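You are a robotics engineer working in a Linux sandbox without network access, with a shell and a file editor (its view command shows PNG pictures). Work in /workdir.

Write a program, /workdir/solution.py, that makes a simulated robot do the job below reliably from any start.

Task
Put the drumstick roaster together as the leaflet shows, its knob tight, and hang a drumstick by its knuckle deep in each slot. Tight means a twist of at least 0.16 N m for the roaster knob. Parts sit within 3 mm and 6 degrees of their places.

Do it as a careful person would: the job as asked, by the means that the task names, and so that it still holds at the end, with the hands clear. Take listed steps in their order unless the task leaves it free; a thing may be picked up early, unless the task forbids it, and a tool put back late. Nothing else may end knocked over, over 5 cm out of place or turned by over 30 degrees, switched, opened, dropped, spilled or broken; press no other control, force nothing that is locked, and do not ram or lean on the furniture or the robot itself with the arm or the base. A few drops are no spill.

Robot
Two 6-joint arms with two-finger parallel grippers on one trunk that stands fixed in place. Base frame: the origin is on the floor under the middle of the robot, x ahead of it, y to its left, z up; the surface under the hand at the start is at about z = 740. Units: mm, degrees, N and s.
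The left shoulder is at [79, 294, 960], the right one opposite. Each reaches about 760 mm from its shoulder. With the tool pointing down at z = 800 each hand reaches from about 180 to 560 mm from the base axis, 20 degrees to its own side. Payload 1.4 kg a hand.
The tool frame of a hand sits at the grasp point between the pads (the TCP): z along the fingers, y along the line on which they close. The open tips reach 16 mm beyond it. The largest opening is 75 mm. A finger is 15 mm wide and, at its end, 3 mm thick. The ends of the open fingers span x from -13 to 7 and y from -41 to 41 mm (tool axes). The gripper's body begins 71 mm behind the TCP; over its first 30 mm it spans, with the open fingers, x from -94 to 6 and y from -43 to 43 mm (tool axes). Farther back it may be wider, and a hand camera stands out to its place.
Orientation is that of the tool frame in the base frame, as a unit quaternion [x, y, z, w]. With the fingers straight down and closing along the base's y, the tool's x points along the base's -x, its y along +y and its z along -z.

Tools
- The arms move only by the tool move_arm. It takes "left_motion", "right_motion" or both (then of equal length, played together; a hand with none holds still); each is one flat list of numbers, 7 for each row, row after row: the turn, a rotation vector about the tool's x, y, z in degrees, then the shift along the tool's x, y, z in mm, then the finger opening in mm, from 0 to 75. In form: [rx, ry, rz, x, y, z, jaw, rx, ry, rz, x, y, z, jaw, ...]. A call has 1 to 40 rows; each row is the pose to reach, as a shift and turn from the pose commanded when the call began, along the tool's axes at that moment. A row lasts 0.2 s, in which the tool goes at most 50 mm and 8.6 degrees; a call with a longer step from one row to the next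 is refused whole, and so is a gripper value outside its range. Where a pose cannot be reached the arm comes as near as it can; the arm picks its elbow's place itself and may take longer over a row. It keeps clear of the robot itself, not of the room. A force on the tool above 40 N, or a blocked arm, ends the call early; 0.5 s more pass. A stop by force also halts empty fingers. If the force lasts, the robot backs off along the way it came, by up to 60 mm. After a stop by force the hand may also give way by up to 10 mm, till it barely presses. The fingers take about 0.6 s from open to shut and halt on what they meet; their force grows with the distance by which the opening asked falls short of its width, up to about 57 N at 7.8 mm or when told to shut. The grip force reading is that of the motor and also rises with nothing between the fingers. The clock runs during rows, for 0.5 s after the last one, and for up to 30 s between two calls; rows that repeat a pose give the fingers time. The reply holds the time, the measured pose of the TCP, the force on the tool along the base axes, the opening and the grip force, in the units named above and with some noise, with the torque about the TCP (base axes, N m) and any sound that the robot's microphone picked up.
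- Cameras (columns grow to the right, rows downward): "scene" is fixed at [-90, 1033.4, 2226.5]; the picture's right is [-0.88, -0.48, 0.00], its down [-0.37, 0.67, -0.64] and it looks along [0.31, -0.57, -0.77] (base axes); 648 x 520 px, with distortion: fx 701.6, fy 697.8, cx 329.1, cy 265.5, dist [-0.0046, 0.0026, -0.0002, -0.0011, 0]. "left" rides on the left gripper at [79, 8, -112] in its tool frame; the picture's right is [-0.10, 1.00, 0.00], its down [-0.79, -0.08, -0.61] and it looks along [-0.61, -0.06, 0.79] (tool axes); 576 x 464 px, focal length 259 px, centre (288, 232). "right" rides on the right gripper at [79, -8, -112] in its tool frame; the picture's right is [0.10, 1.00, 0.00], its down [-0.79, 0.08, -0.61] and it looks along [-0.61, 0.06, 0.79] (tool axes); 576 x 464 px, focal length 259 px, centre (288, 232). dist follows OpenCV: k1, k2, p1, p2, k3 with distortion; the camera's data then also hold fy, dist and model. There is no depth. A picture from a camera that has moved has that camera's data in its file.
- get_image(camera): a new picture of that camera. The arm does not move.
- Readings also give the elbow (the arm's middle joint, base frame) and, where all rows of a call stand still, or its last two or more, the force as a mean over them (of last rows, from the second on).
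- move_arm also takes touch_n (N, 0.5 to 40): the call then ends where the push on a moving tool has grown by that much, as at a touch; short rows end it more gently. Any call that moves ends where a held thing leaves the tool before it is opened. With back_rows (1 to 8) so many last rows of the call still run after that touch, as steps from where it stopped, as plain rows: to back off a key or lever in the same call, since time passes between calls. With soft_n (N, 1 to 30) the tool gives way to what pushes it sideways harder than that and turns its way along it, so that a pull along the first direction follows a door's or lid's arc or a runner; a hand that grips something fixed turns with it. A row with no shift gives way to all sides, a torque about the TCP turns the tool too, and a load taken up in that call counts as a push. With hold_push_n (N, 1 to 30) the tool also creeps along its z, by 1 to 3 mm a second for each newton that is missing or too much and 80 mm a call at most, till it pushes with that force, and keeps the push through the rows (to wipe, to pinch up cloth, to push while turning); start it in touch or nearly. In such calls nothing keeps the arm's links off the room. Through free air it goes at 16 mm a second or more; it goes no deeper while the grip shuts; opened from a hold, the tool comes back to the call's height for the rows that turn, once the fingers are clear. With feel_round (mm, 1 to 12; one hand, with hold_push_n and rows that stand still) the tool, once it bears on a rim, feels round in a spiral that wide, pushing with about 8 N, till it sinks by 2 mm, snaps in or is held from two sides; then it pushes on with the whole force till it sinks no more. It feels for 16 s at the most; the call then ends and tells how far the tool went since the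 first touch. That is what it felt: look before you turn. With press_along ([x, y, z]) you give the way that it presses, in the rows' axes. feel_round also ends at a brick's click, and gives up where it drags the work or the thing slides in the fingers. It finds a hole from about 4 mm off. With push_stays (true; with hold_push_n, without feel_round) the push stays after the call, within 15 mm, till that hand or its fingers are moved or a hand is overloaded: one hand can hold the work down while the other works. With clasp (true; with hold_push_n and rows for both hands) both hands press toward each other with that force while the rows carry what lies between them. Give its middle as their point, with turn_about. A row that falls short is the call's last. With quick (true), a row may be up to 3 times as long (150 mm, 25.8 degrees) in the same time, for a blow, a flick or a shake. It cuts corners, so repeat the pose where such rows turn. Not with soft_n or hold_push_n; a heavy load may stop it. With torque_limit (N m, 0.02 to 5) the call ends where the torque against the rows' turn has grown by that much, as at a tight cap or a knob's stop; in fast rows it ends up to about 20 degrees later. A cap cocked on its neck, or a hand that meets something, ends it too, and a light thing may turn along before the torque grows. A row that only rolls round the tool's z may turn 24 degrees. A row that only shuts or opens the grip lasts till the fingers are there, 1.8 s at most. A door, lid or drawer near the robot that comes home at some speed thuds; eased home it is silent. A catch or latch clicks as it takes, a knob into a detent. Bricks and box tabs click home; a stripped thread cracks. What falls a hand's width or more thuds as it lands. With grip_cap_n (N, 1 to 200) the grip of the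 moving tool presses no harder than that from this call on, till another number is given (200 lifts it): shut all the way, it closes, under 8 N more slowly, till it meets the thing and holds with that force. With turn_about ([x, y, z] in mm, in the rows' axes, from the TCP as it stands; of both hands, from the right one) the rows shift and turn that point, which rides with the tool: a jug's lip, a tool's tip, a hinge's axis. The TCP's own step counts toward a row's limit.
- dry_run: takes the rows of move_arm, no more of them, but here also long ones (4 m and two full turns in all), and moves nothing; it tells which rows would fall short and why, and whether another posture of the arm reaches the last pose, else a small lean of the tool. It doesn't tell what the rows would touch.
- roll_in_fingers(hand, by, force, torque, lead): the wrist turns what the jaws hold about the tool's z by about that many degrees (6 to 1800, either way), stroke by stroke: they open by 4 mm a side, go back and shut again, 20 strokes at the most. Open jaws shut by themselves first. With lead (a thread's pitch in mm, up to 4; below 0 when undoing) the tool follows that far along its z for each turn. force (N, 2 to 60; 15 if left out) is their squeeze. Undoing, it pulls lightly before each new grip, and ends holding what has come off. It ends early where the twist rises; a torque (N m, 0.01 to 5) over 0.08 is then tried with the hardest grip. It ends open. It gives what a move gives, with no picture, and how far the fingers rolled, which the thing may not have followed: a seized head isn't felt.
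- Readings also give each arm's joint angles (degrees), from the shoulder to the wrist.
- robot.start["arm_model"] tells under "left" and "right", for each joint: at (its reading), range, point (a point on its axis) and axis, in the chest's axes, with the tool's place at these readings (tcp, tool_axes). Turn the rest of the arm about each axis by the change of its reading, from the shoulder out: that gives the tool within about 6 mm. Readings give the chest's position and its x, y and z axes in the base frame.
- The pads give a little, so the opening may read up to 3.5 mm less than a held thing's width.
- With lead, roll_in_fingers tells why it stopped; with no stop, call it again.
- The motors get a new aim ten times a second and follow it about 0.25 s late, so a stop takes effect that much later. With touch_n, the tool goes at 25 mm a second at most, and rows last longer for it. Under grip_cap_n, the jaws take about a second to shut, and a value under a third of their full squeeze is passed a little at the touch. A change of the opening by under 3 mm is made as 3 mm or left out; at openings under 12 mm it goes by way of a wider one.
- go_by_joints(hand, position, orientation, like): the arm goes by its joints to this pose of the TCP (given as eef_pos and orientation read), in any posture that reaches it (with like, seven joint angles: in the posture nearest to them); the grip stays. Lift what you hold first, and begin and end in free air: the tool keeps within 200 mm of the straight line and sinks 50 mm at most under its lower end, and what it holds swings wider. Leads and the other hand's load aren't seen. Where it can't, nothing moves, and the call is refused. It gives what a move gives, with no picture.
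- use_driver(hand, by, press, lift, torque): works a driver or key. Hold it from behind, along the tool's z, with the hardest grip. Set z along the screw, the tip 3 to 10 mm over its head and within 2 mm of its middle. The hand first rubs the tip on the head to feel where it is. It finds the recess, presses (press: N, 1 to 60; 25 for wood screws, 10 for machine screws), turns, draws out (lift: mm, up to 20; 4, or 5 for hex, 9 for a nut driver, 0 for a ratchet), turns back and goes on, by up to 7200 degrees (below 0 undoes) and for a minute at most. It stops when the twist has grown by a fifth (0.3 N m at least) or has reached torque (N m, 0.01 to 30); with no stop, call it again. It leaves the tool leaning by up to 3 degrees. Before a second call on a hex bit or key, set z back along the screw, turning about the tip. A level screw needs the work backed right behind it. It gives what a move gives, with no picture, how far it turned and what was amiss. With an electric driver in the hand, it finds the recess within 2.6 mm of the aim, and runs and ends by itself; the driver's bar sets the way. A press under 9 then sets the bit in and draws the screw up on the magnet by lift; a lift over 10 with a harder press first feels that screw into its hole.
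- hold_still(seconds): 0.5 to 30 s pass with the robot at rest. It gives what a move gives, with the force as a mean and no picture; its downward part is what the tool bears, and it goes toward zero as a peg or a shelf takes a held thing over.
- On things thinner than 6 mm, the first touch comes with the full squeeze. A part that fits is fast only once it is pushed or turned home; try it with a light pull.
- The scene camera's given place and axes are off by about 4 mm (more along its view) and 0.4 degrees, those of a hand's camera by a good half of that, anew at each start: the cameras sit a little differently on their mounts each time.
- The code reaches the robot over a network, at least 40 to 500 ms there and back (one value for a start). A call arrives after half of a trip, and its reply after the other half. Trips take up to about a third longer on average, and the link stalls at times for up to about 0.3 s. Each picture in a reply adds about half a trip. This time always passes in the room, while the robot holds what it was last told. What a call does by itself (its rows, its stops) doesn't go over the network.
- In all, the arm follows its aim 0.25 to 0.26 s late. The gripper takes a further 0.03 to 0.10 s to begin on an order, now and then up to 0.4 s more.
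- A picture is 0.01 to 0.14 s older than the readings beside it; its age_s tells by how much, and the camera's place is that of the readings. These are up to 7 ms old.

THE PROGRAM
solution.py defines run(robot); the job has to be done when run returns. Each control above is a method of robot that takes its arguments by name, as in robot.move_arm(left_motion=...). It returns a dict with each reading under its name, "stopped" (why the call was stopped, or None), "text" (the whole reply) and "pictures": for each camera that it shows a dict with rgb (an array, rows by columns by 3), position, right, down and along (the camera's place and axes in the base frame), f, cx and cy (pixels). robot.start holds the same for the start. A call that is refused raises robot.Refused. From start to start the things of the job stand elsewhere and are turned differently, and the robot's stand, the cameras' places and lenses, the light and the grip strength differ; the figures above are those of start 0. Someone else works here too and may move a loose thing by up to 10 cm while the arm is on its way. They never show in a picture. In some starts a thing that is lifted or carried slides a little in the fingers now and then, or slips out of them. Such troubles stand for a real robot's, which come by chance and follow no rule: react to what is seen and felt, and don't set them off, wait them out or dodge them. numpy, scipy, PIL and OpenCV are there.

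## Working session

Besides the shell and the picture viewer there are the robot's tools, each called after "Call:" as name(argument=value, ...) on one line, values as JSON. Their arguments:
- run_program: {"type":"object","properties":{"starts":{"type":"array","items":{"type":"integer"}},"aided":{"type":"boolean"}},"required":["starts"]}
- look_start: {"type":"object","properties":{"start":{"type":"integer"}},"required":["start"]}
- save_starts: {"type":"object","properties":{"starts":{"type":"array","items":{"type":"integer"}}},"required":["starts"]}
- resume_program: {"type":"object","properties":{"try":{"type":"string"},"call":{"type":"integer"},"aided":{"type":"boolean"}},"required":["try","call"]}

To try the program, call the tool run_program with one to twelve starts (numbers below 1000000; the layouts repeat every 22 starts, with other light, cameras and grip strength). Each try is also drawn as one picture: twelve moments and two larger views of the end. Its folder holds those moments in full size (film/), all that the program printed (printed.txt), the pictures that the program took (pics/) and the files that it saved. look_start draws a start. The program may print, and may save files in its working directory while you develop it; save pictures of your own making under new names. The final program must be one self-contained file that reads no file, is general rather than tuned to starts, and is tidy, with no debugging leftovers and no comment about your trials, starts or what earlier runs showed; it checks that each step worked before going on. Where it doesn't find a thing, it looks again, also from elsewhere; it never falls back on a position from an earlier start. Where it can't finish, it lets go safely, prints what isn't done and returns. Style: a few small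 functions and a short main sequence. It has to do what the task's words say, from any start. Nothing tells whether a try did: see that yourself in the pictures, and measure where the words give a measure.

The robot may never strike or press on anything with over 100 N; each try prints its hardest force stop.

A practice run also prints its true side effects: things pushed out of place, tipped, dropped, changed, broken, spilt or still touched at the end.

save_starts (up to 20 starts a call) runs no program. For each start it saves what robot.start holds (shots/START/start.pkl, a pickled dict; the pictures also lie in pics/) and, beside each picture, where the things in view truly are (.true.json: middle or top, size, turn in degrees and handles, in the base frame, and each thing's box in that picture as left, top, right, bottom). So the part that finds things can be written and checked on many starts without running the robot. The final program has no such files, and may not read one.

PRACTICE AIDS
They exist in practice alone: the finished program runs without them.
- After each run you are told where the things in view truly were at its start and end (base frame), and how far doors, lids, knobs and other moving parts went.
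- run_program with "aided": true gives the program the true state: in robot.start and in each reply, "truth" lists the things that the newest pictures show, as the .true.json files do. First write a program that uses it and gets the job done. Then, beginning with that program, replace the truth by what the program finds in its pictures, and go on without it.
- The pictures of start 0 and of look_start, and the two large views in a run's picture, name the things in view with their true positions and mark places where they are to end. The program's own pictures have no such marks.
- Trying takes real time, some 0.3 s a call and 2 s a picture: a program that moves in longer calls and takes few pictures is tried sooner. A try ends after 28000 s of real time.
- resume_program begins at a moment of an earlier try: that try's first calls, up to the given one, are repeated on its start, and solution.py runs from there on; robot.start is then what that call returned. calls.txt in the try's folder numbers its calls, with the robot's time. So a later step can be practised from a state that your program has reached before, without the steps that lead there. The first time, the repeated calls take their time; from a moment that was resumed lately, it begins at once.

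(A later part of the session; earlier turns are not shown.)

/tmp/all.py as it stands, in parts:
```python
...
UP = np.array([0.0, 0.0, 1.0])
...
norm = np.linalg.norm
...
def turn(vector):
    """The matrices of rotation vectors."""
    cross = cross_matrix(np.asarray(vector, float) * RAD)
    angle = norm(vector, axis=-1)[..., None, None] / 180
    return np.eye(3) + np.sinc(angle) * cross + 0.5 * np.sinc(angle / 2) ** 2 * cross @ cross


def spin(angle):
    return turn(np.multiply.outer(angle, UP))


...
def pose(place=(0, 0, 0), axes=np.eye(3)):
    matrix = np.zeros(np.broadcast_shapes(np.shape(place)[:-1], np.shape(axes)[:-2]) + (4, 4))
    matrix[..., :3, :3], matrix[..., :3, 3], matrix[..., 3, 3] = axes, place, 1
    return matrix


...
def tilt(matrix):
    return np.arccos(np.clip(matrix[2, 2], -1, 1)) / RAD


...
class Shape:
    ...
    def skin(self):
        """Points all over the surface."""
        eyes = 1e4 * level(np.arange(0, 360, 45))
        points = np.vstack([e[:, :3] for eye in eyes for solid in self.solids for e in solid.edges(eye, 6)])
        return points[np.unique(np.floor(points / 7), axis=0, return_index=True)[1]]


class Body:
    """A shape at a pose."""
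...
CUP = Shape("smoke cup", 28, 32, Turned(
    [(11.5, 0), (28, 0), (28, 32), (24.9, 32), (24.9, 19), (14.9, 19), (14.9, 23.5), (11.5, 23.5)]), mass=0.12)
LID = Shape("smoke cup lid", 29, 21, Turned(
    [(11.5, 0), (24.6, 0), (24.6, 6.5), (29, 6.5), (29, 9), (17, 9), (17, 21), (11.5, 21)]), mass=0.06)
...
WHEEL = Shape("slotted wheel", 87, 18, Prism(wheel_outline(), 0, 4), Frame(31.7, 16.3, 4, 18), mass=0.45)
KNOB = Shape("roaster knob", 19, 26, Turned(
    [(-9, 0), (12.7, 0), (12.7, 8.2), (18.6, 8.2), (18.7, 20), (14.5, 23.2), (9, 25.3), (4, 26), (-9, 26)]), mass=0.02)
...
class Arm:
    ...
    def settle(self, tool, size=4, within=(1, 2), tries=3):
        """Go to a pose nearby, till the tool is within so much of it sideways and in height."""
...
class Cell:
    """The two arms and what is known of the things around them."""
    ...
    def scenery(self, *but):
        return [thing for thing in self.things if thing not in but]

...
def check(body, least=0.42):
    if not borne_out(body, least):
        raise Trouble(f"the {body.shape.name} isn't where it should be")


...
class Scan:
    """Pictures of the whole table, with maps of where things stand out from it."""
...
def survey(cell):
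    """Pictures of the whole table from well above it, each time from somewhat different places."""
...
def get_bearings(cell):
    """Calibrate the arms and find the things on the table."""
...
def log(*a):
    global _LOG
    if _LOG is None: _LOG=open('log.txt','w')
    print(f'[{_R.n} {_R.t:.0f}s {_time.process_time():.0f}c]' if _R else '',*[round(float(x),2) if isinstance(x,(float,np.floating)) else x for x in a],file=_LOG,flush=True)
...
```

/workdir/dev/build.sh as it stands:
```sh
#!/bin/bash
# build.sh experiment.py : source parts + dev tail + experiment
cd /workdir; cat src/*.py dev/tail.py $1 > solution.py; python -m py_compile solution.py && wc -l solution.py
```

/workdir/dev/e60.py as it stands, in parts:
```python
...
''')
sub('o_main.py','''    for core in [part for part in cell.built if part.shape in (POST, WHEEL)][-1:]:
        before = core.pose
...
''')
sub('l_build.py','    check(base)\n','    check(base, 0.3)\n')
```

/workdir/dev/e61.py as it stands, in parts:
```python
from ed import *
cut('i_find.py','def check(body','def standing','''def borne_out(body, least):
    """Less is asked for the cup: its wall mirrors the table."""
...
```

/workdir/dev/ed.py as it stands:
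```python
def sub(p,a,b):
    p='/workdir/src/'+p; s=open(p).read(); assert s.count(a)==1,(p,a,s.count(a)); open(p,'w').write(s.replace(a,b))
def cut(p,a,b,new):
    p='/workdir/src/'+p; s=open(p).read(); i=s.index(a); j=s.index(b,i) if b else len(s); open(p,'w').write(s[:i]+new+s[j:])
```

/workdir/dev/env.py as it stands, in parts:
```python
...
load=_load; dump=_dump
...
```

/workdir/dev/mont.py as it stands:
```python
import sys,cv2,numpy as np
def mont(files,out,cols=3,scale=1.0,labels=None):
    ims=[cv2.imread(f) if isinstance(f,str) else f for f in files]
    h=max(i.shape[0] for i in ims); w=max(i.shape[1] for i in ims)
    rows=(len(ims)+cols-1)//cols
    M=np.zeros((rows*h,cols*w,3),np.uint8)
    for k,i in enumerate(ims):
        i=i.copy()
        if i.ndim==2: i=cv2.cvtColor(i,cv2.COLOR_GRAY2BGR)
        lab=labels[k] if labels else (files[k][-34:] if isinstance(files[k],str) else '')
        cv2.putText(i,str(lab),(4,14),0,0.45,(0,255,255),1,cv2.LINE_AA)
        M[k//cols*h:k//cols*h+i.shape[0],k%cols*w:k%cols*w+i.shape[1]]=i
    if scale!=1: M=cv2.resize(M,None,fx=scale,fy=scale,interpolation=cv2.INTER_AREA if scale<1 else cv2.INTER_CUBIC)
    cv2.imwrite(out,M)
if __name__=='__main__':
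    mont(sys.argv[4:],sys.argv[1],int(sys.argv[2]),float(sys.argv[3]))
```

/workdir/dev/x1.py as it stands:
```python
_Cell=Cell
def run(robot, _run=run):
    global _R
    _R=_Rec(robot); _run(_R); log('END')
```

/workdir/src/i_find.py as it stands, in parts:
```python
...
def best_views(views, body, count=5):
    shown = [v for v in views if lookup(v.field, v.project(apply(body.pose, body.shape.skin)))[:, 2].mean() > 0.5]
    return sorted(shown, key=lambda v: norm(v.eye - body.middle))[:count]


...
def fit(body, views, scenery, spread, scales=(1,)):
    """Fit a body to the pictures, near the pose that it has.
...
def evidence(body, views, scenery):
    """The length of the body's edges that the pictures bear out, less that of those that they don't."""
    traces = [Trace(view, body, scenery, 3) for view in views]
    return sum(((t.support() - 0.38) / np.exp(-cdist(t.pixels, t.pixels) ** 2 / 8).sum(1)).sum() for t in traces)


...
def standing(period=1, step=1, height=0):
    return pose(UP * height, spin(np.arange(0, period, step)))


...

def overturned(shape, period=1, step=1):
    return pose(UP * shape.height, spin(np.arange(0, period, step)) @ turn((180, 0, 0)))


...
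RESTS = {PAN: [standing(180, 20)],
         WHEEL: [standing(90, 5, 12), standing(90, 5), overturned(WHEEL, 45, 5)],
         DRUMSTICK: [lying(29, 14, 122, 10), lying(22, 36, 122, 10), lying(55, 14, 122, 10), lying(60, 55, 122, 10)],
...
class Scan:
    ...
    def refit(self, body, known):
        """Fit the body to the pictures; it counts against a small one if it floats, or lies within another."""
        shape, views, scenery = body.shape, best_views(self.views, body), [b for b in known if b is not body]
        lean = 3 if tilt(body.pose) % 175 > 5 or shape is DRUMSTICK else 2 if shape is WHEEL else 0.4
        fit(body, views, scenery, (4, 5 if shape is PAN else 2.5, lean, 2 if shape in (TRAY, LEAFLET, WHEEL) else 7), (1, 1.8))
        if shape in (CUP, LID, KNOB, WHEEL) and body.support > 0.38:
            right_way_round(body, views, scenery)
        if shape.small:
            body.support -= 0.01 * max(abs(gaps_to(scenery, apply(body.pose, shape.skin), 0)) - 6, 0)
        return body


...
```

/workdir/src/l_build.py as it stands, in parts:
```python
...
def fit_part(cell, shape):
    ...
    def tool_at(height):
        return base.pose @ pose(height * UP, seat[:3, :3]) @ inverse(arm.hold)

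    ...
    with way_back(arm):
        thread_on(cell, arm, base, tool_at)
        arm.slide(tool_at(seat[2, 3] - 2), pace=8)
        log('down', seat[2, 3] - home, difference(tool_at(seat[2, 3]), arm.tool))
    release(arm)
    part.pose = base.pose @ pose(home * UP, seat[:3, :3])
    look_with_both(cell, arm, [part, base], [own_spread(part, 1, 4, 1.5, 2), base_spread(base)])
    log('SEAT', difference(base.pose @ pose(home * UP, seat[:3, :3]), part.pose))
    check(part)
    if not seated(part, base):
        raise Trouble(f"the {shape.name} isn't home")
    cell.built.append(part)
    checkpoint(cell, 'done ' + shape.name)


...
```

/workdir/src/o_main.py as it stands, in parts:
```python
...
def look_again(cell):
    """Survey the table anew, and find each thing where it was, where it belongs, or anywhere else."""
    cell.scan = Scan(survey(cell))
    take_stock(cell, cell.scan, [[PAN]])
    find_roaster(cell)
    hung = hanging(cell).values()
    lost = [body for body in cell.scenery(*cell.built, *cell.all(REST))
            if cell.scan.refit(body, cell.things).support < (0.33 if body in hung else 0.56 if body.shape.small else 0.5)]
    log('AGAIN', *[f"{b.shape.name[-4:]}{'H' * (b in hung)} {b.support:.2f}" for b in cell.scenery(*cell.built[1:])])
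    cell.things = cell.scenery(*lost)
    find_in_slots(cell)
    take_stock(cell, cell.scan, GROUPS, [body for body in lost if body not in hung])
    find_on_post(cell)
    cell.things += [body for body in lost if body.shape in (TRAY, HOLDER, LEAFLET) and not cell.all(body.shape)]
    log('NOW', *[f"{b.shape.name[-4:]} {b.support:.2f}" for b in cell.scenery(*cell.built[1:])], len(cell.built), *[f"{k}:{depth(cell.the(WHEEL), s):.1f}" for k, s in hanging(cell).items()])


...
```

View /workdir/viz/m1.png

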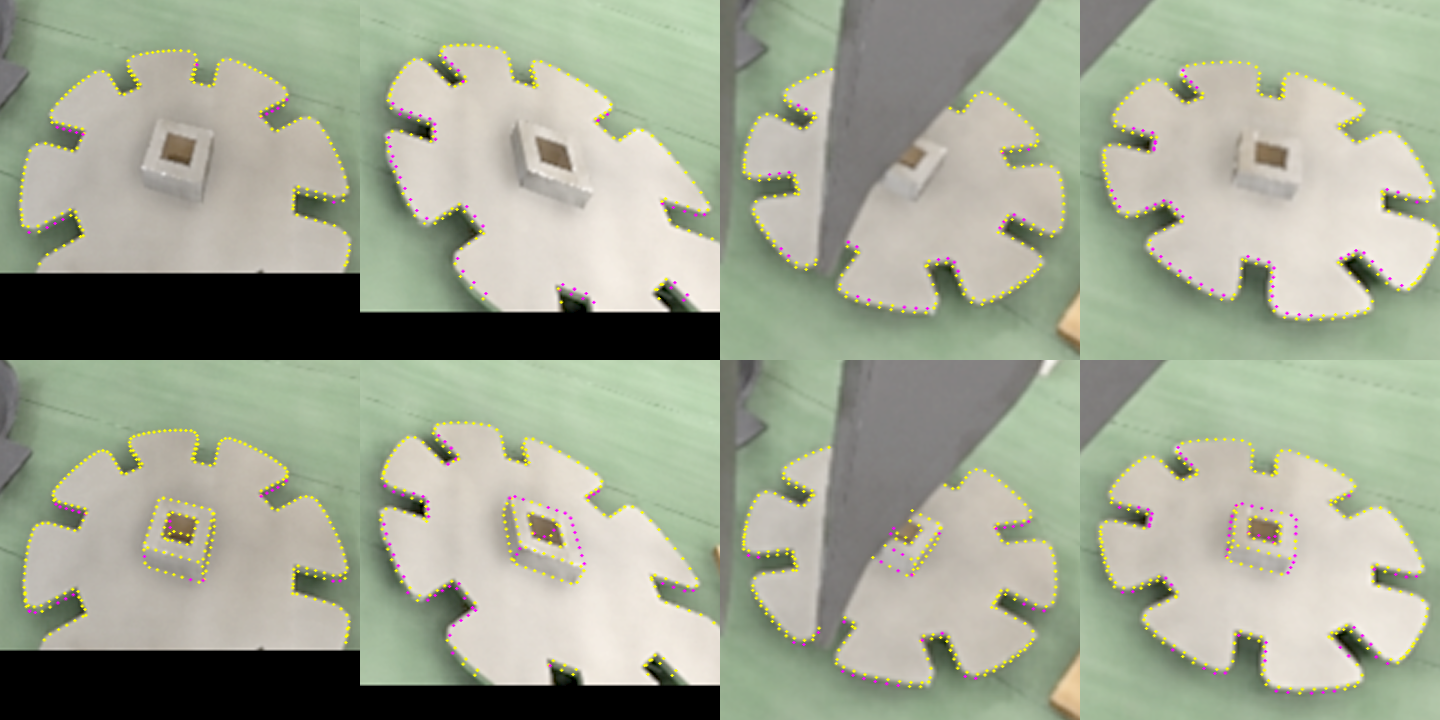

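```bash
cd /workdir/dev && python - <<'E'
from ed import *
sub('i_find.py',"if shape in (CUP, LID, KNOB, WHEEL) and body.support > 0.38:","if shape in (CUP, LID, KNOB) and body.support > 0.38:")
sub('i_find.py',"WHEEL: [standing(90, 5, 12), standing(90, 5), overturned(WHEEL, 45, 5)],","WHEEL: [standing(90, 5, 12), standing(90, 5)],")
sub('i_find.py','''def overturned(shape, period=1, step=1):
    return pose(UP * shape.height, spin(np.arange(0, period, step)) @ turn((180, 0, 0)))''','''def overturned(shape):
    return standing(height=shape.height) @ pose(axes=turn((180, 0, 0)))''')
E
cat > t54.py <<'E'
from env import *
for d in sorted(glob.glob('/workdir/runs/03[356]*')):
    cps=[int(l.split()[-1]) for l in open(d+'/log.txt') if 'start of work' in l][:3]
    for cp in cps:
        cell,tag,n=load(f'{d}/cp_{cp}.pkl'); out=[]
        for body in cell.scenery(*cell.built):
            if body.shape in (CUP,LID,KNOB):
                views=best_views(cell.scan.views,body); scenery=cell.scenery(body)
                waist = body.shape.skin[norm(body.shape.skin[:, :2], axis=1) > 0.95 * body.shape.radius, 2].mean()
                turned = fit(Body(body.shape, body.pose @ pose(2 * waist * UP, turn((180, 0, 0)))), views, scenery, (2, 2, 2, 1), (1, 2.5))
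                out.append(f"{body.shape.name[-4:]} {tilt(body.pose):.0f} {evidence(body,views,scenery):.0f}/{evidence(turned,views,scenery):.0f} ({body.support:.2f}/{turned.support:.2f})")
        if out: print(d[-7:],cp,' | '.join(out),flush=True)
E
python t54.py; sed -n '/^class View/,/^def /p' ../src/e_view.py
```

```text
start24 38  lid 0 82/27 (0.75/0.53) | knob 1 31/11 (0.74/0.48) |  cup 0 48/33 (0.65/0.52)
start27 38  lid 0 67/25 (0.74/0.52) |  cup 0 35/27 (0.65/0.49) | knob 0 15/5 (0.64/0.48)
start28 38 knob 1 47/34 (0.81/0.60) |  lid 0 84/33 (0.75/0.57) |  cup 0 103/54 (0.68/0.59)
start28 229 knob 1 49/33 (0.78/0.58)
start29 38 knob 0 38/22 (0.76/0.57) |  lid 0 40/20 (0.68/0.60) |  cup 0 49/30 (0.66/0.58)
start29 158 knob 0 42/24 (0.78/0.57) |  lid 0 55/23 (0.74/0.57)
start45 38 knob 1 23/10 (0.65/0.47) |  lid 0 34/12 (0.60/0.48) |  cup 1 38/24 (0.55/0.52)
_start9 38 knob 0 30/14 (0.76/0.54) |  lid 0 71/32 (0.75/0.56) |  cup 0 89/45 (0.66/0.55)
_start9 96 knob 0 38/15 (0.75/0.49) |  lid 0 57/22 (0.74/0.54) |  cup 0 79/40 (0.67/0.56)
start52 38  lid 0 83/28 (0.80/0.55) |  cup 0 77/39 (0.66/0.54) | knob 0 34/18 (0.62/0.50)
start54 38 knob 1 52/34 (0.80/0.55) |  lid 1 39/24 (0.74/0.60) |  cup 1 79/44 (0.68/0.57)
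start55 38  lid 0 69/21 (0.74/0.52) | knob 0 26/12 (0.67/0.49) |  cup 1 43/19 (0.56/0.47)
start56 38  lid 1 85/42 (0.80/0.60) | knob 1 29/18 (0.79/0.59) |  cup 0 80/47 (0.72/0.57)
start58 38  lid 0 91/26 (0.73/0.51) | knob 1 22/13 (0.66/0.53) |  cup 2 20/15 (0.51/0.45)
start58 113  lid 0 75/32 (0.70/0.53) | knob 0 20/15 (0.68/0.54) |  cup 1 30/19 (0.53/0.45)
start58 156  lid 0 104/23 (0.75/0.50) | knob 0 27/13 (0.70/0.53) |  cup 0 15/4 (0.50/0.41)
start59 38  lid 0 94/28 (0.78/0.55) | knob 0 30/15 (0.76/0.53) |  cup 0 40/22 (0.60/0.51)
start54 38 knob 1 47/33 (0.79/0.57) |  lid 1 40/24 (0.74/0.62) |  cup 0 89/53 (0.70/0.59)
start60 38  lid 0 37/16 (0.72/0.56) | knob 0 25/9 (0.68/0.52) |  cup 0 26/17 (0.58/0.49)
start61 38  lid 0 69/41 (0.77/0.56) | knob 1 28/16 (0.70/0.52) |  cup 0 66/28 (0.69/0.55)
start62 38  lid 0 54/23 (0.74/0.55) | knob 0 40/18 (0.70/0.49) |  cup 0 42/24 (0.64/0.52)
start64 38  lid 1 55/16 (0.67/0.50) | knob 1 24/11 (0.61/0.50) |  cup 1 27/22 (0.60/0.50)
start65 38 knob 0 41/20 (0.75/0.52) |  lid 0 61/22 (0.73/0.53) |  cup 0 69/37 (0.63/0.53)
start65 173 knob 0 40/19 (0.72/0.50) |  lid 0 68/24 (0.75/0.55)
start65 279 knob 0 36/18 (0.72/0.52)
class View:
    """A hand camera's picture and the pose that it was taken from."""

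    def __init__(self, picture, chain, angles, swing, opening, load=0):
        self.rgb, self.focal = picture["rgb"], picture["f"]
        self.centre = np.array([picture["cx"], picture["cy"]]) - 0.5
        self.chain, self.angles, self.load, self.gripper = chain, angles, load, gripper(opening)
        self.slack = np.r_[-SWING_PLAY * swing, np.zeros(5)]
        self.spread = VIEW_SPREAD
        self.from_readings()

    def from_readings(self):
        self.true_angles = self.angles + self.chain.bend(self.angles, self.load) + self.slack
        self.pose = self.chain.camera(self.chain.forward(self.true_angles)[0])

    @property
    def eye(self):
        return self.pose[:3, 3]

    @property
    def hand(self):
        return Body(self.gripper, self.pose @ inverse(self.chain.camera(np.eye(4))))

    def project(self, points):
        local = (points - self.eye) @ self.pose[:3, :3]
        return local[..., :2] / np.maximum(local[..., 2:], 1e-3) * self.focal + self.centre

    def rays(self, pixels):
        return unit(np.c_[(pixels - self.centre) / self.focal, np.ones(len(pixels))]) @ self.pose[:3, :3].T

    def slopes(self, points):
        """How the points' pixels change as the points move."""
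        local = (points - self.eye) @ self.pose[:3, :3]
        flat = np.concatenate([np.tile(np.eye(2), (len(local), 1, 1)), -local[:, :2, None] / local[:, 2:, None]], 2)
        return flat @ self.pose[:3, :3].T * (self.focal / local[:, 2, None, None])

    def inside(self, pixels, margin=3):
        return ((pixels > margin) & (pixels < np.array(self.rgb.shape[1::-1]) - 1 - margin)).all(-1)

    def free_mask(self):
        """The pixels that the hand doesn't cover."""
        mask, hand = np.ones(self.rgb.shape[:2], np.uint8), self.hand
        for solid in hand.shape.solids:
            corners = apply(hand.pose, np.maximum(solid.corners, (-999, -999, -140)))
            cv2.fillConvexPoly(mask, cv2.convexHull(np.int32(np.clip(self.project(corners), -4000, 4000))), 0)
        return cv2.erode(mask, np.ones((9, 9)), borderValue=0)

    def logs(self):
        return cv2.GaussianBlur(np.log(self.rgb.astype(np.float32) + 14), (0, 0), 0.6)

    def table_tint(self):
        tints = self.logs[::2, ::2] @ TINTS
        green = (tints < -0.1).all(2) & (abs(tints[..., 0] - tints[..., 1]) < 0.25)
        return np.float32(np.median(tints[green], axis=0) if green.sum() > 500 else (-0.3, -0.3))

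    def tints(self, logs):
        """The redness and blueness of colours, as compared with the green table."""
        return np.moveaxis(logs @ TINTS - self.table_tint, -1, 0)

    def field(self):
        """For each pixel: its edge's strength along the doubled direction, whether it is free, stands out, and is meat."""
        channels = self.logs @ np.float32([(1 / 3, 0.35, 0.2), (1 / 3, -0.35, 0.2), (1 / 3, 0, -0.4)])
        dx, dy = (cv2.Sobel(channels, cv2.CV_32F, k, 1 - k, scale=1 / 8) for k in (1, 0))
        xx, yy, xy = (cv2.GaussianBlur((a * b).sum(2), (0, 0), 1.2) for a, b in ((dx, dx), (dy, dy), (dx, dy)))
        free, power = self.free_mask(), xx + yy + 0.025 ** 2
        red, blue = self.tints(cv2.GaussianBlur(self.logs, (0, 0), 1))
        odd = cv2.dilate(np.uint8((red > 0.15) | (power > 0.04 ** 2)), np.ones((7, 7)))
        meat = (red > 0.45) & (red - blue > 0.4)
        return np.float32(np.dstack([(xx - yy) / power, 2 * xy / power, 1 + 0 * xx, odd, meat]) * free[..., None])


def lookup(image, pixels):
```

```bash
cd /workdir/dev && cat > t55.py <<'E'
from env import *
import env,resource,tracemalloc
G=env.__dict__
class Replay:
    class Refused(Exception): pass
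    def __init__(s,d):
        s.f=open(d+'/rec.pkl','rb'); s.start=pickle.load(s.f)[2]
    def __getattr__(s,name):
        def call(**k):
            n,_,r=pickle.load(s.f); assert n==name,(n,name); return r
        return call
def spy(name,owner=None):
    f=G[name] if owner is None else getattr(owner,name)
    def g(*a,**k):
        b=resource.getrusage(0).ru_maxrss//1000; t=time.process_time(); r=f(*a,**k); c=resource.getrusage(0).ru_maxrss//1000
        if c>b+10 or time.process_time()-t>3: print(name,b,'->',c,round(time.process_time()-t,1),[x.name for x in a if isinstance(x,Shape)])
        return r
    if owner is None: G[name]=g
    else: setattr(owner,name,g)
for n in('survey','calibrate_mount','calibrate','take_stock','level_frame'): spy(n)
spy('candidates',Scan); spy('__init__',Scan); spy('refit',Scan)
cell=Cell(Replay('/workdir/runs/036_start65')); get_bearings(cell)
E
python t55.py; sed -n '/^def lookup/,$p' ../src/e_view.py
```

```text
def lookup(image, pixels):
    """The image's values at pixels of any layout."""
    flat = np.float32(pixels).reshape(-1, 2)
    padded = np.resize(flat, (len(flat) // 1024 + 1, 1024, 2))
    values = cv2.remap(image, padded, None, cv2.INTER_LINEAR, borderMode=cv2.BORDER_REPLICATE)
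    return values.reshape(-1, *image.shape[2:])[:len(flat)].reshape(pixels.shape[:-1] + image.shape[2:])


def twist_slopes(slopes, arms):
    """Slopes by a point's shift, widened to slopes by a shift and turn about a centre `arms` away."""
    return np.concatenate([slopes, -slopes @ cross_matrix(arms) * RAD], -1)


# ---------------------------------------------------------------- self-calibration

def find_features(view):
    sift = cv2.SIFT_create(contrastThreshold=0.012, enable_precise_upscale=True)
    keys, words = sift.detectAndCompute(cv2.cvtColor(view.rgb, cv2.COLOR_RGB2GRAY), view.free_mask())
    pixels = np.array([key.pt for key in keys]).reshape(-1, 2)
    words = np.zeros((0, 128), np.float32) if words is None else words
    return pixels, np.sqrt(words / words.sum(1, keepdims=True)), np.array([key.size for key in keys])


def match_features(views, features, tolerance):
    """Index pairs of features that look alike and whose rays pass within the tolerance (radians)."""
    firsts = np.cumsum([0] + [len(f[0]) for f in features])
    for i, j in itertools.combinations(range(len(views)), 2):
        if norm(views[i].eye - views[j].eye) < 15 or min(len(features[k][0]) for k in (i, j)) < 10:
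            continue
        rays, others = (views[k].rays(features[k][0]) for k in (i, j))
        apart = abs(unit(np.cross(rays, views[j].eye - views[i].eye)) @ others.T)
        alike = features[i][1] @ features[j][1].T * (apart < max(tolerance, 0.03))
        rows, best = np.arange(len(rays)), alike.argmax(1)
        second, first = np.partition(alike, -2, axis=1)[:, -2:].T
        good = (alike.argmax(0)[best] == rows) & (1 - first < 0.55 * (1 - second)) & (first > 0.9)
        rows = rows[good & (apart[rows, best] < tolerance)]
        if tolerance > 0.03 and len(rows) > 10:
            flat = [(features[k][0][r] - views[k].centre) / views[k].focal for k, r in ((i, rows), (j, best[rows]))]
            agree = cv2.findEssentialMat(*flat, np.eye(3), cv2.RANSAC, 0.999, 1 / views[i].focal)[1]
            rows = rows[:0] if agree is None else rows[agree.ravel() > 0]
        if len(rows) > 10:
            yield np.c_[firsts[i] + rows, firsts[j] + best[rows]]


def find_landmarks(views, features, tolerance):
    """Points seen in several views: their places, and view, point, pixel and spread of each sighting."""
    pairs = np.vstack([np.zeros((0, 2), int), *match_features(views, features, tolerance)])
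    view = np.repeat(np.arange(len(views)), [len(f[0]) for f in features])
    pixels, sizes = (np.concatenate([f[k] for f in features]) for k in (0, 2))
    point = connected_components(coo_matrix((np.ones(len(pairs)), pairs.T), (len(view),) * 2), False)[1]
    eyes = np.array([v.eye for v in views])[view]
    rays = np.vstack([v.rays(f[0]) for v, f in zip(views, features)])
    across = np.eye(3) - rays[:, :, None] * rays[:, None]
    places = np.linalg.solve(sum_by(point, across) + 1e-9 * np.eye(3), sum_by(point, across @ eyes[:, :, None]))[..., 0]
    depth = ((places[point] - eyes) * rays).sum(1)
    astray = (depth < 150) | (norm(unit(places[point] - eyes) - rays, axis=1) > 2 * tolerance)
    good = (np.bincount(point) >= 3) & (np.bincount(point, astray) == 0)
    keep = good[point]
    return places[good], view[keep], np.cumsum(good)[point[keep]] - 1, pixels[keep], 0.2 + 0.04 * sizes[keep]


def sum_by(index, values, count=None):
    sums = np.zeros((count or index.max() + 1,) + values.shape[1:])
    np.add.at(sums, index, values)
    return sums


def camera_slopes(view):
    """How the camera shifts and turns with each of the arm's errors."""
    by_joint = view.chain.slopes(view.true_angles, view.eye)
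    terms = view.chain.error_terms(view.angles, view.load)
    return np.hstack([by_joint * term for term in terms] + [block_diag(*[view.pose[:3, :3]] * 2)])


def adjust(views, chains, landmarks, blur):
    """Bundle adjustment of the arms' errors, a small own error of each view, and the landmarks."""
    places, view, point, pixels, spread = landmarks
    count, size = len(views), len(ARM_ERRORS)
    spreads = np.concatenate([chain.spreads for chain in chains] + [view.spread for view in views])
    own = np.zeros((count, 6))
    for step in range(10):
        gaps, slopes = np.zeros((len(view), 2, 1)), np.zeros((len(view), 2, 6))
        mixing = np.hstack([np.zeros((6 * count, size * len(chains))), np.eye(6 * count)])
        for k, v in enumerate(views):
            v.from_readings()
            v.pose, seen, first = moved(v.pose, own[k, :3], own[k, 3:]), places[point[view == k]], size * chains.index(v.chain)
            gaps[view == k, :, 0] = v.project(seen) - pixels[view == k]
            slopes[view == k] = -twist_slopes(v.slopes(seen), seen - v.eye)
            mixing[6 * k:6 * k + 6, first:first + size] = camera_slopes(v)
        scale = 2 * spread + blur * 0.5 ** step
        weighted = slopes.transpose(0, 2, 1) / (spread ** 2 * (1 + (gaps ** 2).sum((1, 2)) / scale ** 2))[:, None, None]
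        blocks, pulls = weighted @ slopes, weighted @ gaps
        loose = np.linalg.inv(sum_by(point, blocks[:, :3, :3]) + 1e-7 * np.eye(3))
        links = sum_by(point * count + view, -blocks[:, :, :3], len(places) * count).reshape(len(places), -1, 3)
        point_pulls = sum_by(point, -pulls[:, :3])
        stiff = block_diag(*sum_by(view, blocks, count)) - np.tensordot(links @ loose, links, ([0, 2], [0, 2]))
        pull = sum_by(view, pulls, count).ravel() - (links @ loose @ point_pulls).sum(0).ravel()
        state = np.concatenate([chain.errors - chain.expected for chain in chains] + [own.ravel()])
        change = -np.linalg.solve(mixing.T @ stiff @ mixing + np.diag(spreads ** -2.0), mixing.T @ pull + state / spreads ** 2)
        places -= (loose @ (point_pulls + (mixing @ change @ links)[..., None]))[..., 0]
        own += change[size * len(chains):].reshape(-1, 6)
        for k, chain in enumerate(chains):
            chain.errors += change[size * k:size * k + size]


def calibrate(views):
    """Work out the arms' errors from overlapping pictures; gives the landmarks."""
    features, chains = [find_features(view) for view in views], list(dict.fromkeys(v.chain for v in views))
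    for tolerance in (0.15, 0.02, 0.006):
        landmarks = find_landmarks(views, features, tolerance)
        if len(landmarks[0]) < 30:
            break
        adjust(views, chains, landmarks, 100 * tolerance)
    return landmarks[0]

Traceback (most recent call last):
  File "/workdir/dev/t55.py", line 22, in <module>
    cell=Cell(Replay('/workdir/runs/036_start65')); get_bearings(cell)
                                                    ~~~~~~~~~~~~^^^^^^
  File "/tmp/all.py", line 1307, in get_bearings
    views = survey(cell)
  File "/workdir/dev/t55.py", line 15, in g
    b=resource.getrusage(0).ru_maxrss//1000; t=time.process_time(); r=f(*a,**k); c=resource.getrusage(0).ru_maxrss//1000
                                                                      ~^^^^^^^^
  File "/tmp/all.py", line 1246, in survey
    cell.go(arm, parked(arm))
    ~~~~~~~^^^^^^^^^^^^^^^^^^
  File "/tmp/all.py", line 1013, in go
    arm.follow(self.route(arm, goal), pace)
    ~~~~~~~~~~^^^^^^^^^^^^^^^^^^^^^^^^^^^^^
  File "/tmp/all.py", line 863, in follow
    self.play(np.array([np.interp(marks, way, column) for column in fine.T]).T, **options)
    ~~~~~~~~~^^^^^^^^^^^^^^^^^^^^^^^^^^^^^^^^^^^^^^^^^^^^^^^^^^^^^^^^^^^^^^^^^^^^^^^^^^^^^
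  File "/tmp/all.py", line 844, in play
    self.send(self.chain.as_read(np.clip(commands + commands[-1:], *LIMITS.T)), **options)
    ~~~~~~~~~^^^^^^^^^^^^^^^^^^^^^^^^^^^^^^^^^^^^^^^^^^^^^^^^^^^^^^^^^^^^^^^^^^^^^^^^^^^^^
  File "/tmp/all.py", line 816, in send
    reply = self.robot.move_arm(**{self.side + "_motion": rows.round(4).ravel().tolist()}, **options)
  File "/workdir/dev/t55.py", line 10, in call
    n,_,r=pickle.load(s.f); assert n==name,(n,name); return r
                                   ^^^^^^^
AssertionError: ('hold_still', 'move_arm')
```

```bash
cd /workdir/dev && sed -i "s/^cell=Cell(Replay('\/workdir\/runs\/036_start65')); get_bearings(cell)/cell=Cell(Replay('\/workdir\/runs\/036_start65')); [let_go(cell,a) for a in cell.arms]; get_bearings(cell)/" t55.py && python t55.py
```

```text
 let go left 75.0 75 None
 let go right 75.0 75 None
survey 130 -> 141 0.8 []
calibrate_mount 141 -> 161 0.3 []
calibrate_mount 161 -> 189 0.4 []
calibrate 189 -> 297 38.6 []
__init__ 297 -> 535 1.8 []
candidates 535 -> 535 5.1 ['roaster pan']
take_stock 535 -> 535 13.2 []
candidates 544 -> 544 7.5 ['slotted wheel']
candidates 544 -> 544 6.8 ['leaflet']
take_stock 544 -> 544 39.5 []
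candidates 547 -> 547 7.1 ['roaster post']
take_stock 547 -> 547 28.1 []
 FOUND  pan 0.64 heel 0.70 tick 0.71 tick 0.66 tick 0.65 tick 0.65 tick 0.62 tick 0.61 tick 0.61 tick 0.60 tray 0.57 flet 0.69 lder 0.80 tube 0.80 knob 0.75  lid 0.73  cup 0.63 post 0.59 rest 0.00
```

```bash
cd /workdir/dev && python - <<'E'
from ed import *
sub('o_main.py','''    cell.scan = Scan(survey(cell))
''','''    views, cell.scan = survey(cell), None
    cell.scan = Scan(views)
''')
sub('l_build.py','''        check(part)
        arm.settle(tool_at(enters + 8))''','''        check(part)
        check(base, 0.3)
        arm.settle(tool_at(enters + 8))''')
E
cd ..; grep -h "both" runs/03[356]*/log.txt | python -c "
import sys,re,collections
D=collections.defaultdict(list)
for l in sys.stdin:
    m=re.findall(r\"\('(.{5})', ([-0-9.]+)\)\",l)
    if len(m)==2: D[m[0][0]+' part'].append(float(m[0][1])); D[m[1][0]+' under '+m[0][0]].append(float(m[1][1]))
for k,v in D.items(): print(k,len(v),sorted(v)[:5])
"; dev/build.sh dev/x1.py; rm -rf runs/032_*
```

```text
 post part 62 [0.54, 0.54, 0.54, 0.57, 0.57]
r pan under  post 62 [0.45, 0.48, 0.49, 0.49, 0.49]
e cup part 54 [0.48, 0.5, 0.51, 0.53, 0.56]
 post under e cup 54 [0.47, 0.47, 0.55, 0.55, 0.55]
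p lid part 54 [0.43, 0.45, 0.45, 0.46, 0.46]
 post under p lid 54 [0.53, 0.55, 0.56, 0.58, 0.59]
 tube part 54 [0.5, 0.55, 0.59, 0.62, 0.62]
 post under  tube 54 [0.5, 0.52, 0.54, 0.54, 0.55]
wheel part 52 [0.54, 0.55, 0.56, 0.6, 0.61]
 post under wheel 52 [0.15, 0.33, 0.42, 0.42, 0.42]
 knob part 90 [0.46, 0.49, 0.5, 0.51, 0.52]
wheel under  knob 90 [0.28, 0.3, 0.31, 0.32, 0.32]
2208 solution.py
```

Call:
run_program(starts=[65,66,67,68,71,72], aided=true)

```text
start 65: the program ran to its end; ended at 2418 s after 1092 calls; force stops 0; side effects: none; picture: runs/037_start65/film.png
truly, at the start (base frame, mm): roaster pan middle [554.0, 25.0, 758.0], turned -93.0 degrees; roaster post middle [613.0, -386.0, 830.0], turned -92.0 degrees; smoke cup middle [372.0, -213.0, 756.0], turned -157.0 degrees; smoke cup lid middle [362.0, -444.0, 750.0], turned -92.0 degrees; spacer tube middle [402.0, -347.0, 775.0], turned -43.0 degrees; slotted wheel middle [542.0, -220.0, 761.0], turned -85.0 degrees; chicken drumstick middle [382.0, 426.0, 762.0], turned 157.0 degrees; chicken drumstick middle [449.0, 424.0, 762.0], turned -20.0 degrees; chicken drumstick middle [516.0, 423.0, 762.0], turned 153.0 degrees; chicken drumstick middle [583.0, 421.0, 762.0], turned -21.0 degrees; chicken drumstick middle [379.0, 284.0, 762.0], turned 158.0 degrees; chicken drumstick middle [446.0, 282.0, 762.0], turned -26.0 degrees; chicken drumstick middle [513.0, 281.0, 762.0], turned 161.0 degrees; chicken drumstick middle [580.0, 279.0, 762.0], turned -24.0 degrees; roaster knob middle [491.0, -486.0, 753.0], turned 94.0 degrees; post holder middle [559.0, -376.0, 759.0], turned -91.0 degrees
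truly, at the end (base frame, mm): roaster pan middle [418.0, -132.0, 758.0], turned -80.0 degrees; smoke cup middle [418.0, -131.0, 796.0], turned -92.0 degrees; smoke cup lid middle [418.0, -132.0, 816.0], turned 22.0 degrees; spacer tube middle [420.0, -132.0, 862.0], turned -22.0 degrees; slotted wheel middle [419.0, -131.0, 906.0], turned -78.0 degrees; chicken drumstick middle [382.0, -187.0, 855.0], turned -93.0 degrees; chicken drumstick middle [353.0, -147.0, 855.0], turned -94.0 degrees; chicken drumstick middle [501.0, -120.0, 855.0], turned -131.0 degrees; chicken drumstick middle [361.0, -96.0, 855.0], turned -30.0 degrees; chicken drumstick middle [432.0, -197.0, 855.0], turned -131.0 degrees; chicken drumstick middle [453.0, -75.0, 855.0], turned -70.0 degrees; chicken drumstick middle [475.0, -166.0, 855.0], turned -135.0 degrees; chicken drumstick middle [405.0, -66.0, 855.0], turned -108.0 degrees; roaster knob middle [419.0, -132.0, 929.0], turned 148.0 degrees; sheet pan middle [481.0, 353.0, 746.0], turned -91.0 degrees; post holder middle [559.0, -376.0, 759.0], turned -91.0 degrees
Starting over: the roaster knob had to be put down, to be gripped anew
Starting over: the roaster pan isn't where it should be
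Starting over: no grip will do for the drumstick
Starting over: no grip will do for the drumstick
Starting over: the drumstick isn't where it should be
Starting over: no grip will do for the drumstick
Starting over: no grip will do for the drumstick
Starting over: no grip will do for the drumstick
Not done: hang a drumstick

start 66: the program ran to its end; ended at 2066 s after 943 calls; force stops 0; side effects: none; picture: runs/037_start66/film.png
truly, at the start (base frame, mm): roaster pan middle [536.0, 16.0, 758.0], turned -94.0 degrees; roaster post middle [503.0, -395.0, 830.0], turned 95.0 degrees; smoke cup middle [365.0, 111.0, 756.0], turned 54.0 degrees; smoke cup lid middle [415.0, -439.0, 750.0], turned 142.0 degrees; spacer tube middle [362.0, -116.0, 775.0], turned -149.0 degrees; slotted wheel middle [550.0, -230.0, 761.0], turned -90.0 degrees; chicken drumstick middle [443.0, 401.0, 762.0], turned 163.0 degrees; chicken drumstick middle [509.0, 407.0, 762.0], turned -14.0 degrees; chicken drumstick middle [576.0, 413.0, 762.0], turned 159.0 degrees; chicken drumstick middle [643.0, 418.0, 762.0], turned -14.0 degrees; chicken drumstick middle [455.0, 259.0, 762.0], turned 164.0 degrees; chicken drumstick middle [522.0, 265.0, 762.0], turned -20.0 degrees; chicken drumstick middle [589.0, 271.0, 762.0], turned 167.0 degrees; roaster knob middle [421.0, -210.0, 753.0], turned -64.0 degrees; sheet pan middle [549.0, 339.0, 746.0], turned -85.0 degrees
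truly, at the end (base frame, mm): roaster pan middle [402.0, -138.0, 758.0], turned -96.0 degrees; smoke cup middle [403.0, -136.0, 796.0], turned 66.0 degrees; smoke cup lid middle [403.0, -137.0, 816.0], turned 154.0 degrees; spacer tube middle [404.0, -138.0, 862.0], turned -168.0 degrees; slotted wheel middle [402.0, -137.0, 906.0], turned -97.0 degrees; chicken drumstick middle [408.0, -71.0, 855.0], turned -126.0 degrees; chicken drumstick middle [348.0, -178.0, 855.0], turned -76.0 degrees; chicken drumstick middle [336.0, -130.0, 855.0], turned 176.0 degrees; chicken drumstick middle [443.0, -190.0, 855.0], turned -76.0 degrees; chicken drumstick middle [393.0, -204.0, 855.0], turned -56.0 degrees; chicken drumstick middle [454.0, -96.0, 855.0], turned -75.0 degrees; chicken drumstick middle [468.0, -147.0, 855.0], turned -87.0 degrees; chicken drumstick middle [361.0, -84.0, 855.0], turned -134.0 degrees; roaster knob middle [402.0, -138.0, 929.0], turned -32.0 degrees; post holder middle [560.0, -382.0, 759.0], turned -83.0 degrees; sheet pan middle [549.0, 339.0, 746.0], turned -85.0 degrees
Starting over: the left arm was stopped: stopped in row 6 (left hand): the held thing left the tool; the commanded pose is now the measured one
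Starting over: the left arm was stopped: stopped in row 11 (left hand): the held thing left the tool; the commanded pose is now the measured one
Starting over: the left arm was stopped: stopped in row 9 (left hand): the held thing left the tool; the commanded pose is now the measured one
The roaster is put together, and a drumstick hangs in each slot.

start 67: the program ran to its end; ended at 1577 s after 717 calls; force stops 0; side effects: none; picture: runs/037_start67/film.png
truly, at the start (base frame, mm): roaster pan middle [433.0, -153.0, 758.0], turned 6.0 degrees; roaster post middle [588.0, -519.0, 830.0], turned -172.0 degrees; smoke cup middle [324.0, -366.0, 756.0], turned -59.0 degrees; smoke cup lid middle [486.0, -663.0, 750.0], turned -174.0 degrees; spacer tube middle [373.0, -446.0, 775.0], turned 125.0 degrees; slotted wheel middle [500.0, -380.0, 761.0], turned -90.0 degrees; chicken drumstick middle [330.0, 224.0, 762.0], turned 155.0 degrees; chicken drumstick middle [397.0, 221.0, 762.0], turned -22.0 degrees; chicken drumstick middle [464.0, 218.0, 762.0], turned 151.0 degrees; chicken drumstick middle [531.0, 214.0, 762.0], turned -22.0 degrees; chicken drumstick middle [323.0, 83.0, 762.0], turned 156.0 degrees; chicken drumstick middle [390.0, 79.0, 762.0], turned -28.0 degrees; chicken drumstick middle [457.0, 76.0, 762.0], turned 159.0 degrees; chicken drumstick middle [523.0, 72.0, 762.0], turned -26.0 degrees; roaster knob middle [282.0, -501.0, 753.0], turned 153.0 degrees; post holder middle [520.0, -520.0, 759.0], turned -90.0 degrees
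truly, at the end (base frame, mm): roaster pan middle [433.0, -153.0, 758.0], turned 6.0 degrees; smoke cup middle [433.0, -153.0, 796.0], turned 170.0 degrees; smoke cup lid middle [435.0, -152.0, 816.0], turned -112.0 degrees; spacer tube middle [433.0, -153.0, 862.0], turned 159.0 degrees; slotted wheel middle [433.0, -153.0, 906.0], turned -83.0 degrees; chicken drumstick middle [381.0, -113.0, 855.0], turned -89.0 degrees; chicken drumstick middle [365.0, -163.0, 855.0], turned -110.0 degrees; chicken drumstick middle [485.0, -193.0, 855.0], turned -123.0 degrees; chicken drumstick middle [442.0, -219.0, 855.0], turned -121.0 degrees; chicken drumstick middle [393.0, -207.0, 855.0], turned -103.0 degrees; chicken drumstick middle [499.0, -145.0, 855.0], turned -135.0 degrees; chicken drumstick middle [475.0, -101.0, 855.0], turned -60.0 degrees; chicken drumstick middle [425.0, -86.0, 855.0], turned -120.0 degrees; roaster knob middle [433.0, -153.0, 929.0], turned -123.0 degrees; post holder middle [520.0, -520.0, 759.0], turned -90.0 degrees; wheel rest middle [500.0, -381.0, 746.0], turned -90.0 degrees
The roaster is put together, and a drumstick hangs in each slot.

start 68: the program ran to its end; ended at 1862 s after 808 calls; force stops 0; side effects: none; picture: runs/037_start68/film.png
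truly, at the start (base frame, mm): roaster pan middle [561.0, -83.0, 758.0], turned 22.0 degrees; roaster post middle [465.0, -548.0, 830.0], turned -55.0 degrees; smoke cup middle [380.0, -546.0, 756.0], turned -132.0 degrees; smoke cup lid middle [405.0, -421.0, 750.0], turned 158.0 degrees; spacer tube middle [716.0, -560.0, 775.0], turned 4.0 degrees; slotted wheel middle [550.0, -330.0, 761.0], turned -90.0 degrees; chicken drumstick middle [436.0, 385.0, 762.0], turned 133.0 degrees; chicken drumstick middle [496.0, 357.0, 762.0], turned -44.0 degrees; chicken drumstick middle [557.0, 328.0, 762.0], turned 129.0 degrees; chicken drumstick middle [617.0, 299.0, 762.0], turned -45.0 degrees; chicken drumstick middle [375.0, 257.0, 762.0], turned 134.0 degrees; chicken drumstick middle [435.0, 228.0, 762.0], turned -51.0 degrees; chicken drumstick middle [496.0, 200.0, 762.0], turned 137.0 degrees; chicken drumstick middle [556.0, 171.0, 762.0], turned -49.0 degrees; roaster knob middle [354.0, -276.0, 753.0], turned 48.0 degrees; post holder middle [570.0, -470.0, 759.0], turned -90.0 degrees
truly, at the end (base frame, mm): roaster pan middle [443.0, -180.0, 758.0], turned 15.0 degrees; smoke cup middle [442.0, -178.0, 796.0], turned -122.0 degrees; smoke cup lid middle [443.0, -178.0, 816.0], turned 150.0 degrees; spacer tube middle [442.0, -180.0, 862.0], turned 21.0 degrees; slotted wheel middle [443.0, -179.0, 906.0], turned -77.0 degrees; chicken drumstick middle [407.0, -236.0, 855.0], turned -114.0 degrees; chicken drumstick middle [508.0, -166.0, 855.0], turned -89.0 degrees; chicken drumstick middle [377.0, -194.0, 855.0], turned -138.0 degrees; chicken drumstick middle [456.0, -244.0, 855.0], turned -49.0 degrees; chicken drumstick middle [387.0, -142.0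, 855.0], turned -162.0 degrees; chicken drumstick middle [479.0, -123.0, 855.0], turned -76.0 degrees; chicken drumstick middle [499.0, -214.0, 855.0], turned 153.0 degrees; chicken drumstick middle [427.0, -114.0, 855.0], turned -93.0 degrees; roaster knob middle [442.0, -179.0, 929.0], turned 38.0 degrees; post holder middle [570.0, -470.0, 759.0], turned -90.0 degrees; wheel rest middle [550.0, -330.0, 746.0], turned -90.0 degrees
Starting over: the right arm was stopped: stopped in row 7 (right hand): the held thing left the tool; the commanded pose is now the measured one
The roaster is put together, and a drumstick hangs in each slot.

start 71: the program ran to its end; ended at 1788 s after 807 calls; force stops 0; side effects: none; picture: runs/037_start71/film.png
truly, at the start (base frame, mm): roaster pan middle [545.0, -133.0, 758.0], turned -95.0 degrees; roaster post middle [539.0, -617.0, 830.0], turned 66.0 degrees; smoke cup middle [380.0, -454.0, 756.0], turned -45.0 degrees; smoke cup lid middle [373.0, -290.0, 750.0], turned 103.0 degrees; spacer tube middle [345.0, -157.0, 775.0], turned 13.0 degrees; slotted wheel middle [550.0, -380.0, 761.0], turned -90.0 degrees; chicken drumstick middle [375.0, 276.0, 762.0], turned 151.0 degrees; chicken drumstick middle [442.0, 267.0, 762.0], turned -26.0 degrees; chicken drumstick middle [508.0, 258.0, 762.0], turned 147.0 degrees; chicken drumstick middle [575.0, 249.0, 762.0], turned -27.0 degrees; chicken drumstick middle [356.0, 135.0, 762.0], turned 151.0 degrees; chicken drumstick middle [423.0, 126.0, 762.0], turned -33.0 degrees; chicken drumstick middle [489.0, 117.0, 762.0], turned 154.0 degrees; chicken drumstick middle [556.0, 108.0, 762.0], turned -31.0 degrees; roaster knob middle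 [462.0, -528.0, 753.0], turned -96.0 degrees; sheet pan middle [465.0, 192.0, 746.0], turned -98.0 degrees
truly, at the end (base frame, mm): roaster pan middle [441.0, -174.0, 758.0], turned -95.0 degrees; smoke cup middle [441.0, -173.0, 796.0], turned 156.0 degrees; smoke cup lid middle [442.0, -174.0, 816.0], turned 154.0 degrees; spacer tube middle [442.0, -174.0, 862.0], turned -15.0 degrees; slotted wheel middle [441.0, -174.0, 906.0], turned -95.0 degrees; chicken drumstick middle [446.0, -108.0, 855.0], turned -171.0 degrees; chicken drumstick middle [508.0, -180.0, 855.0], turned -152.0 degrees; chicken drumstick middle [493.0, -130.0, 855.0], turned -133.0 degrees; chicken drumstick middle [485.0, -224.0, 855.0], turned -89.0 degrees; chicken drumstick middle [375.0, -170.0, 855.0], turned -110.0 degrees; chicken drumstick middle [389.0, -219.0, 855.0], turned -114.0 degrees; chicken drumstick middle [436.0, -241.0, 855.0], turned -105.0 degrees; chicken drumstick middle [398.0, -124.0, 855.0], turned -102.0 degrees; roaster knob middle [441.0, -174.0, 929.0], turned -62.0 degrees; post holder middle [570.0, -520.0, 759.0], turned -90.0 degrees; wheel rest middle [550.0, -380.0, 746.0], turned -90.0 degrees
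Starting over: the smoke cup isn't where it should be
The roaster is put together, and a drumstick hangs in each slot.

start 72: the program ran to its end; ended at 1726 s after 791 calls; force stops 0; side effects: none; picture: runs/037_start72/film.png
truly, at the start (base frame, mm): roaster pan middle [531.0, -18.0, 758.0], turned 87.0 degrees; roaster post middle [316.0, -408.0, 830.0], turned -32.0 degrees; smoke cup middle [415.0, -348.0, 756.0], turned 16.0 degrees; smoke cup lid middle [342.0, -197.0, 750.0], turned -73.0 degrees; spacer tube middle [482.0, -446.0, 775.0], turned -65.0 degrees; slotted wheel middle [583.0, -270.0, 761.0], turned 1.0 degrees; chicken drumstick middle [430.0, 418.0, 762.0], turned 143.0 degrees; chicken drumstick middle [494.0, 400.0, 762.0], turned -34.0 degrees; chicken drumstick middle [559.0, 382.0, 762.0], turned 139.0 degrees; chicken drumstick middle [623.0, 363.0, 762.0], turned -35.0 degrees; chicken drumstick middle [391.0, 281.0, 762.0], turned 144.0 degrees; chicken drumstick middle [456.0, 263.0, 762.0], turned -41.0 degrees; chicken drumstick middle [520.0, 245.0, 762.0], turned 146.0 degrees; chicken drumstick middle [585.0, 227.0, 762.0], turned -39.0 degrees; roaster knob middle [446.0, -521.0, 753.0], turned 162.0 degrees; post holder middle [570.0, -420.0, 759.0], turned -90.0 degrees
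truly, at the end (base frame, mm): roaster pan middle [424.0, -153.0, 758.0], turned 87.0 degrees; smoke cup middle [424.0, -153.0, 796.0], turned 12.0 degrees; smoke cup lid middle [425.0, -152.0, 816.0], turned -119.0 degrees; spacer tube middle [424.0, -155.0, 862.0], turned -53.0 degrees; slotted wheel middle [424.0, -153.0, 906.0], turned -3.0 degrees; chicken drumstick middle [474.0, -109.0, 855.0], turned -94.0 degrees; chicken drumstick middle [491.0, -155.0, 855.0], turned -111.0 degrees; chicken drumstick middle [357.0, -151.0, 855.0], turned -153.0 degrees; chicken drumstick middle [380.0, -104.0, 855.0], turned -70.0 degrees; chicken drumstick middle [422.0, -220.0, 855.0], turned -103.0 degrees; chicken drumstick middle [428.0, -87.0, 855.0], turned -61.0 degrees; chicken drumstick middle [375.0, -199.0, 855.0], turned -147.0 degrees; chicken drumstick middle [468.0, -203.0, 855.0], turned -61.0 degrees; roaster knob middle [424.0, -154.0, 929.0], turned -172.0 degrees; sheet pan middle [507.0, 322.0, 746.0], turned -106.0 degrees; post holder middle [570.0, -420.0, 759.0], turned -90.0 degrees
Starting over: the left arm was stopped: stopped in row 7 (left hand): the held thing left the tool; the commanded pose is now the measured one
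The roaster is put together, and a drumstick hangs in each slot.
```

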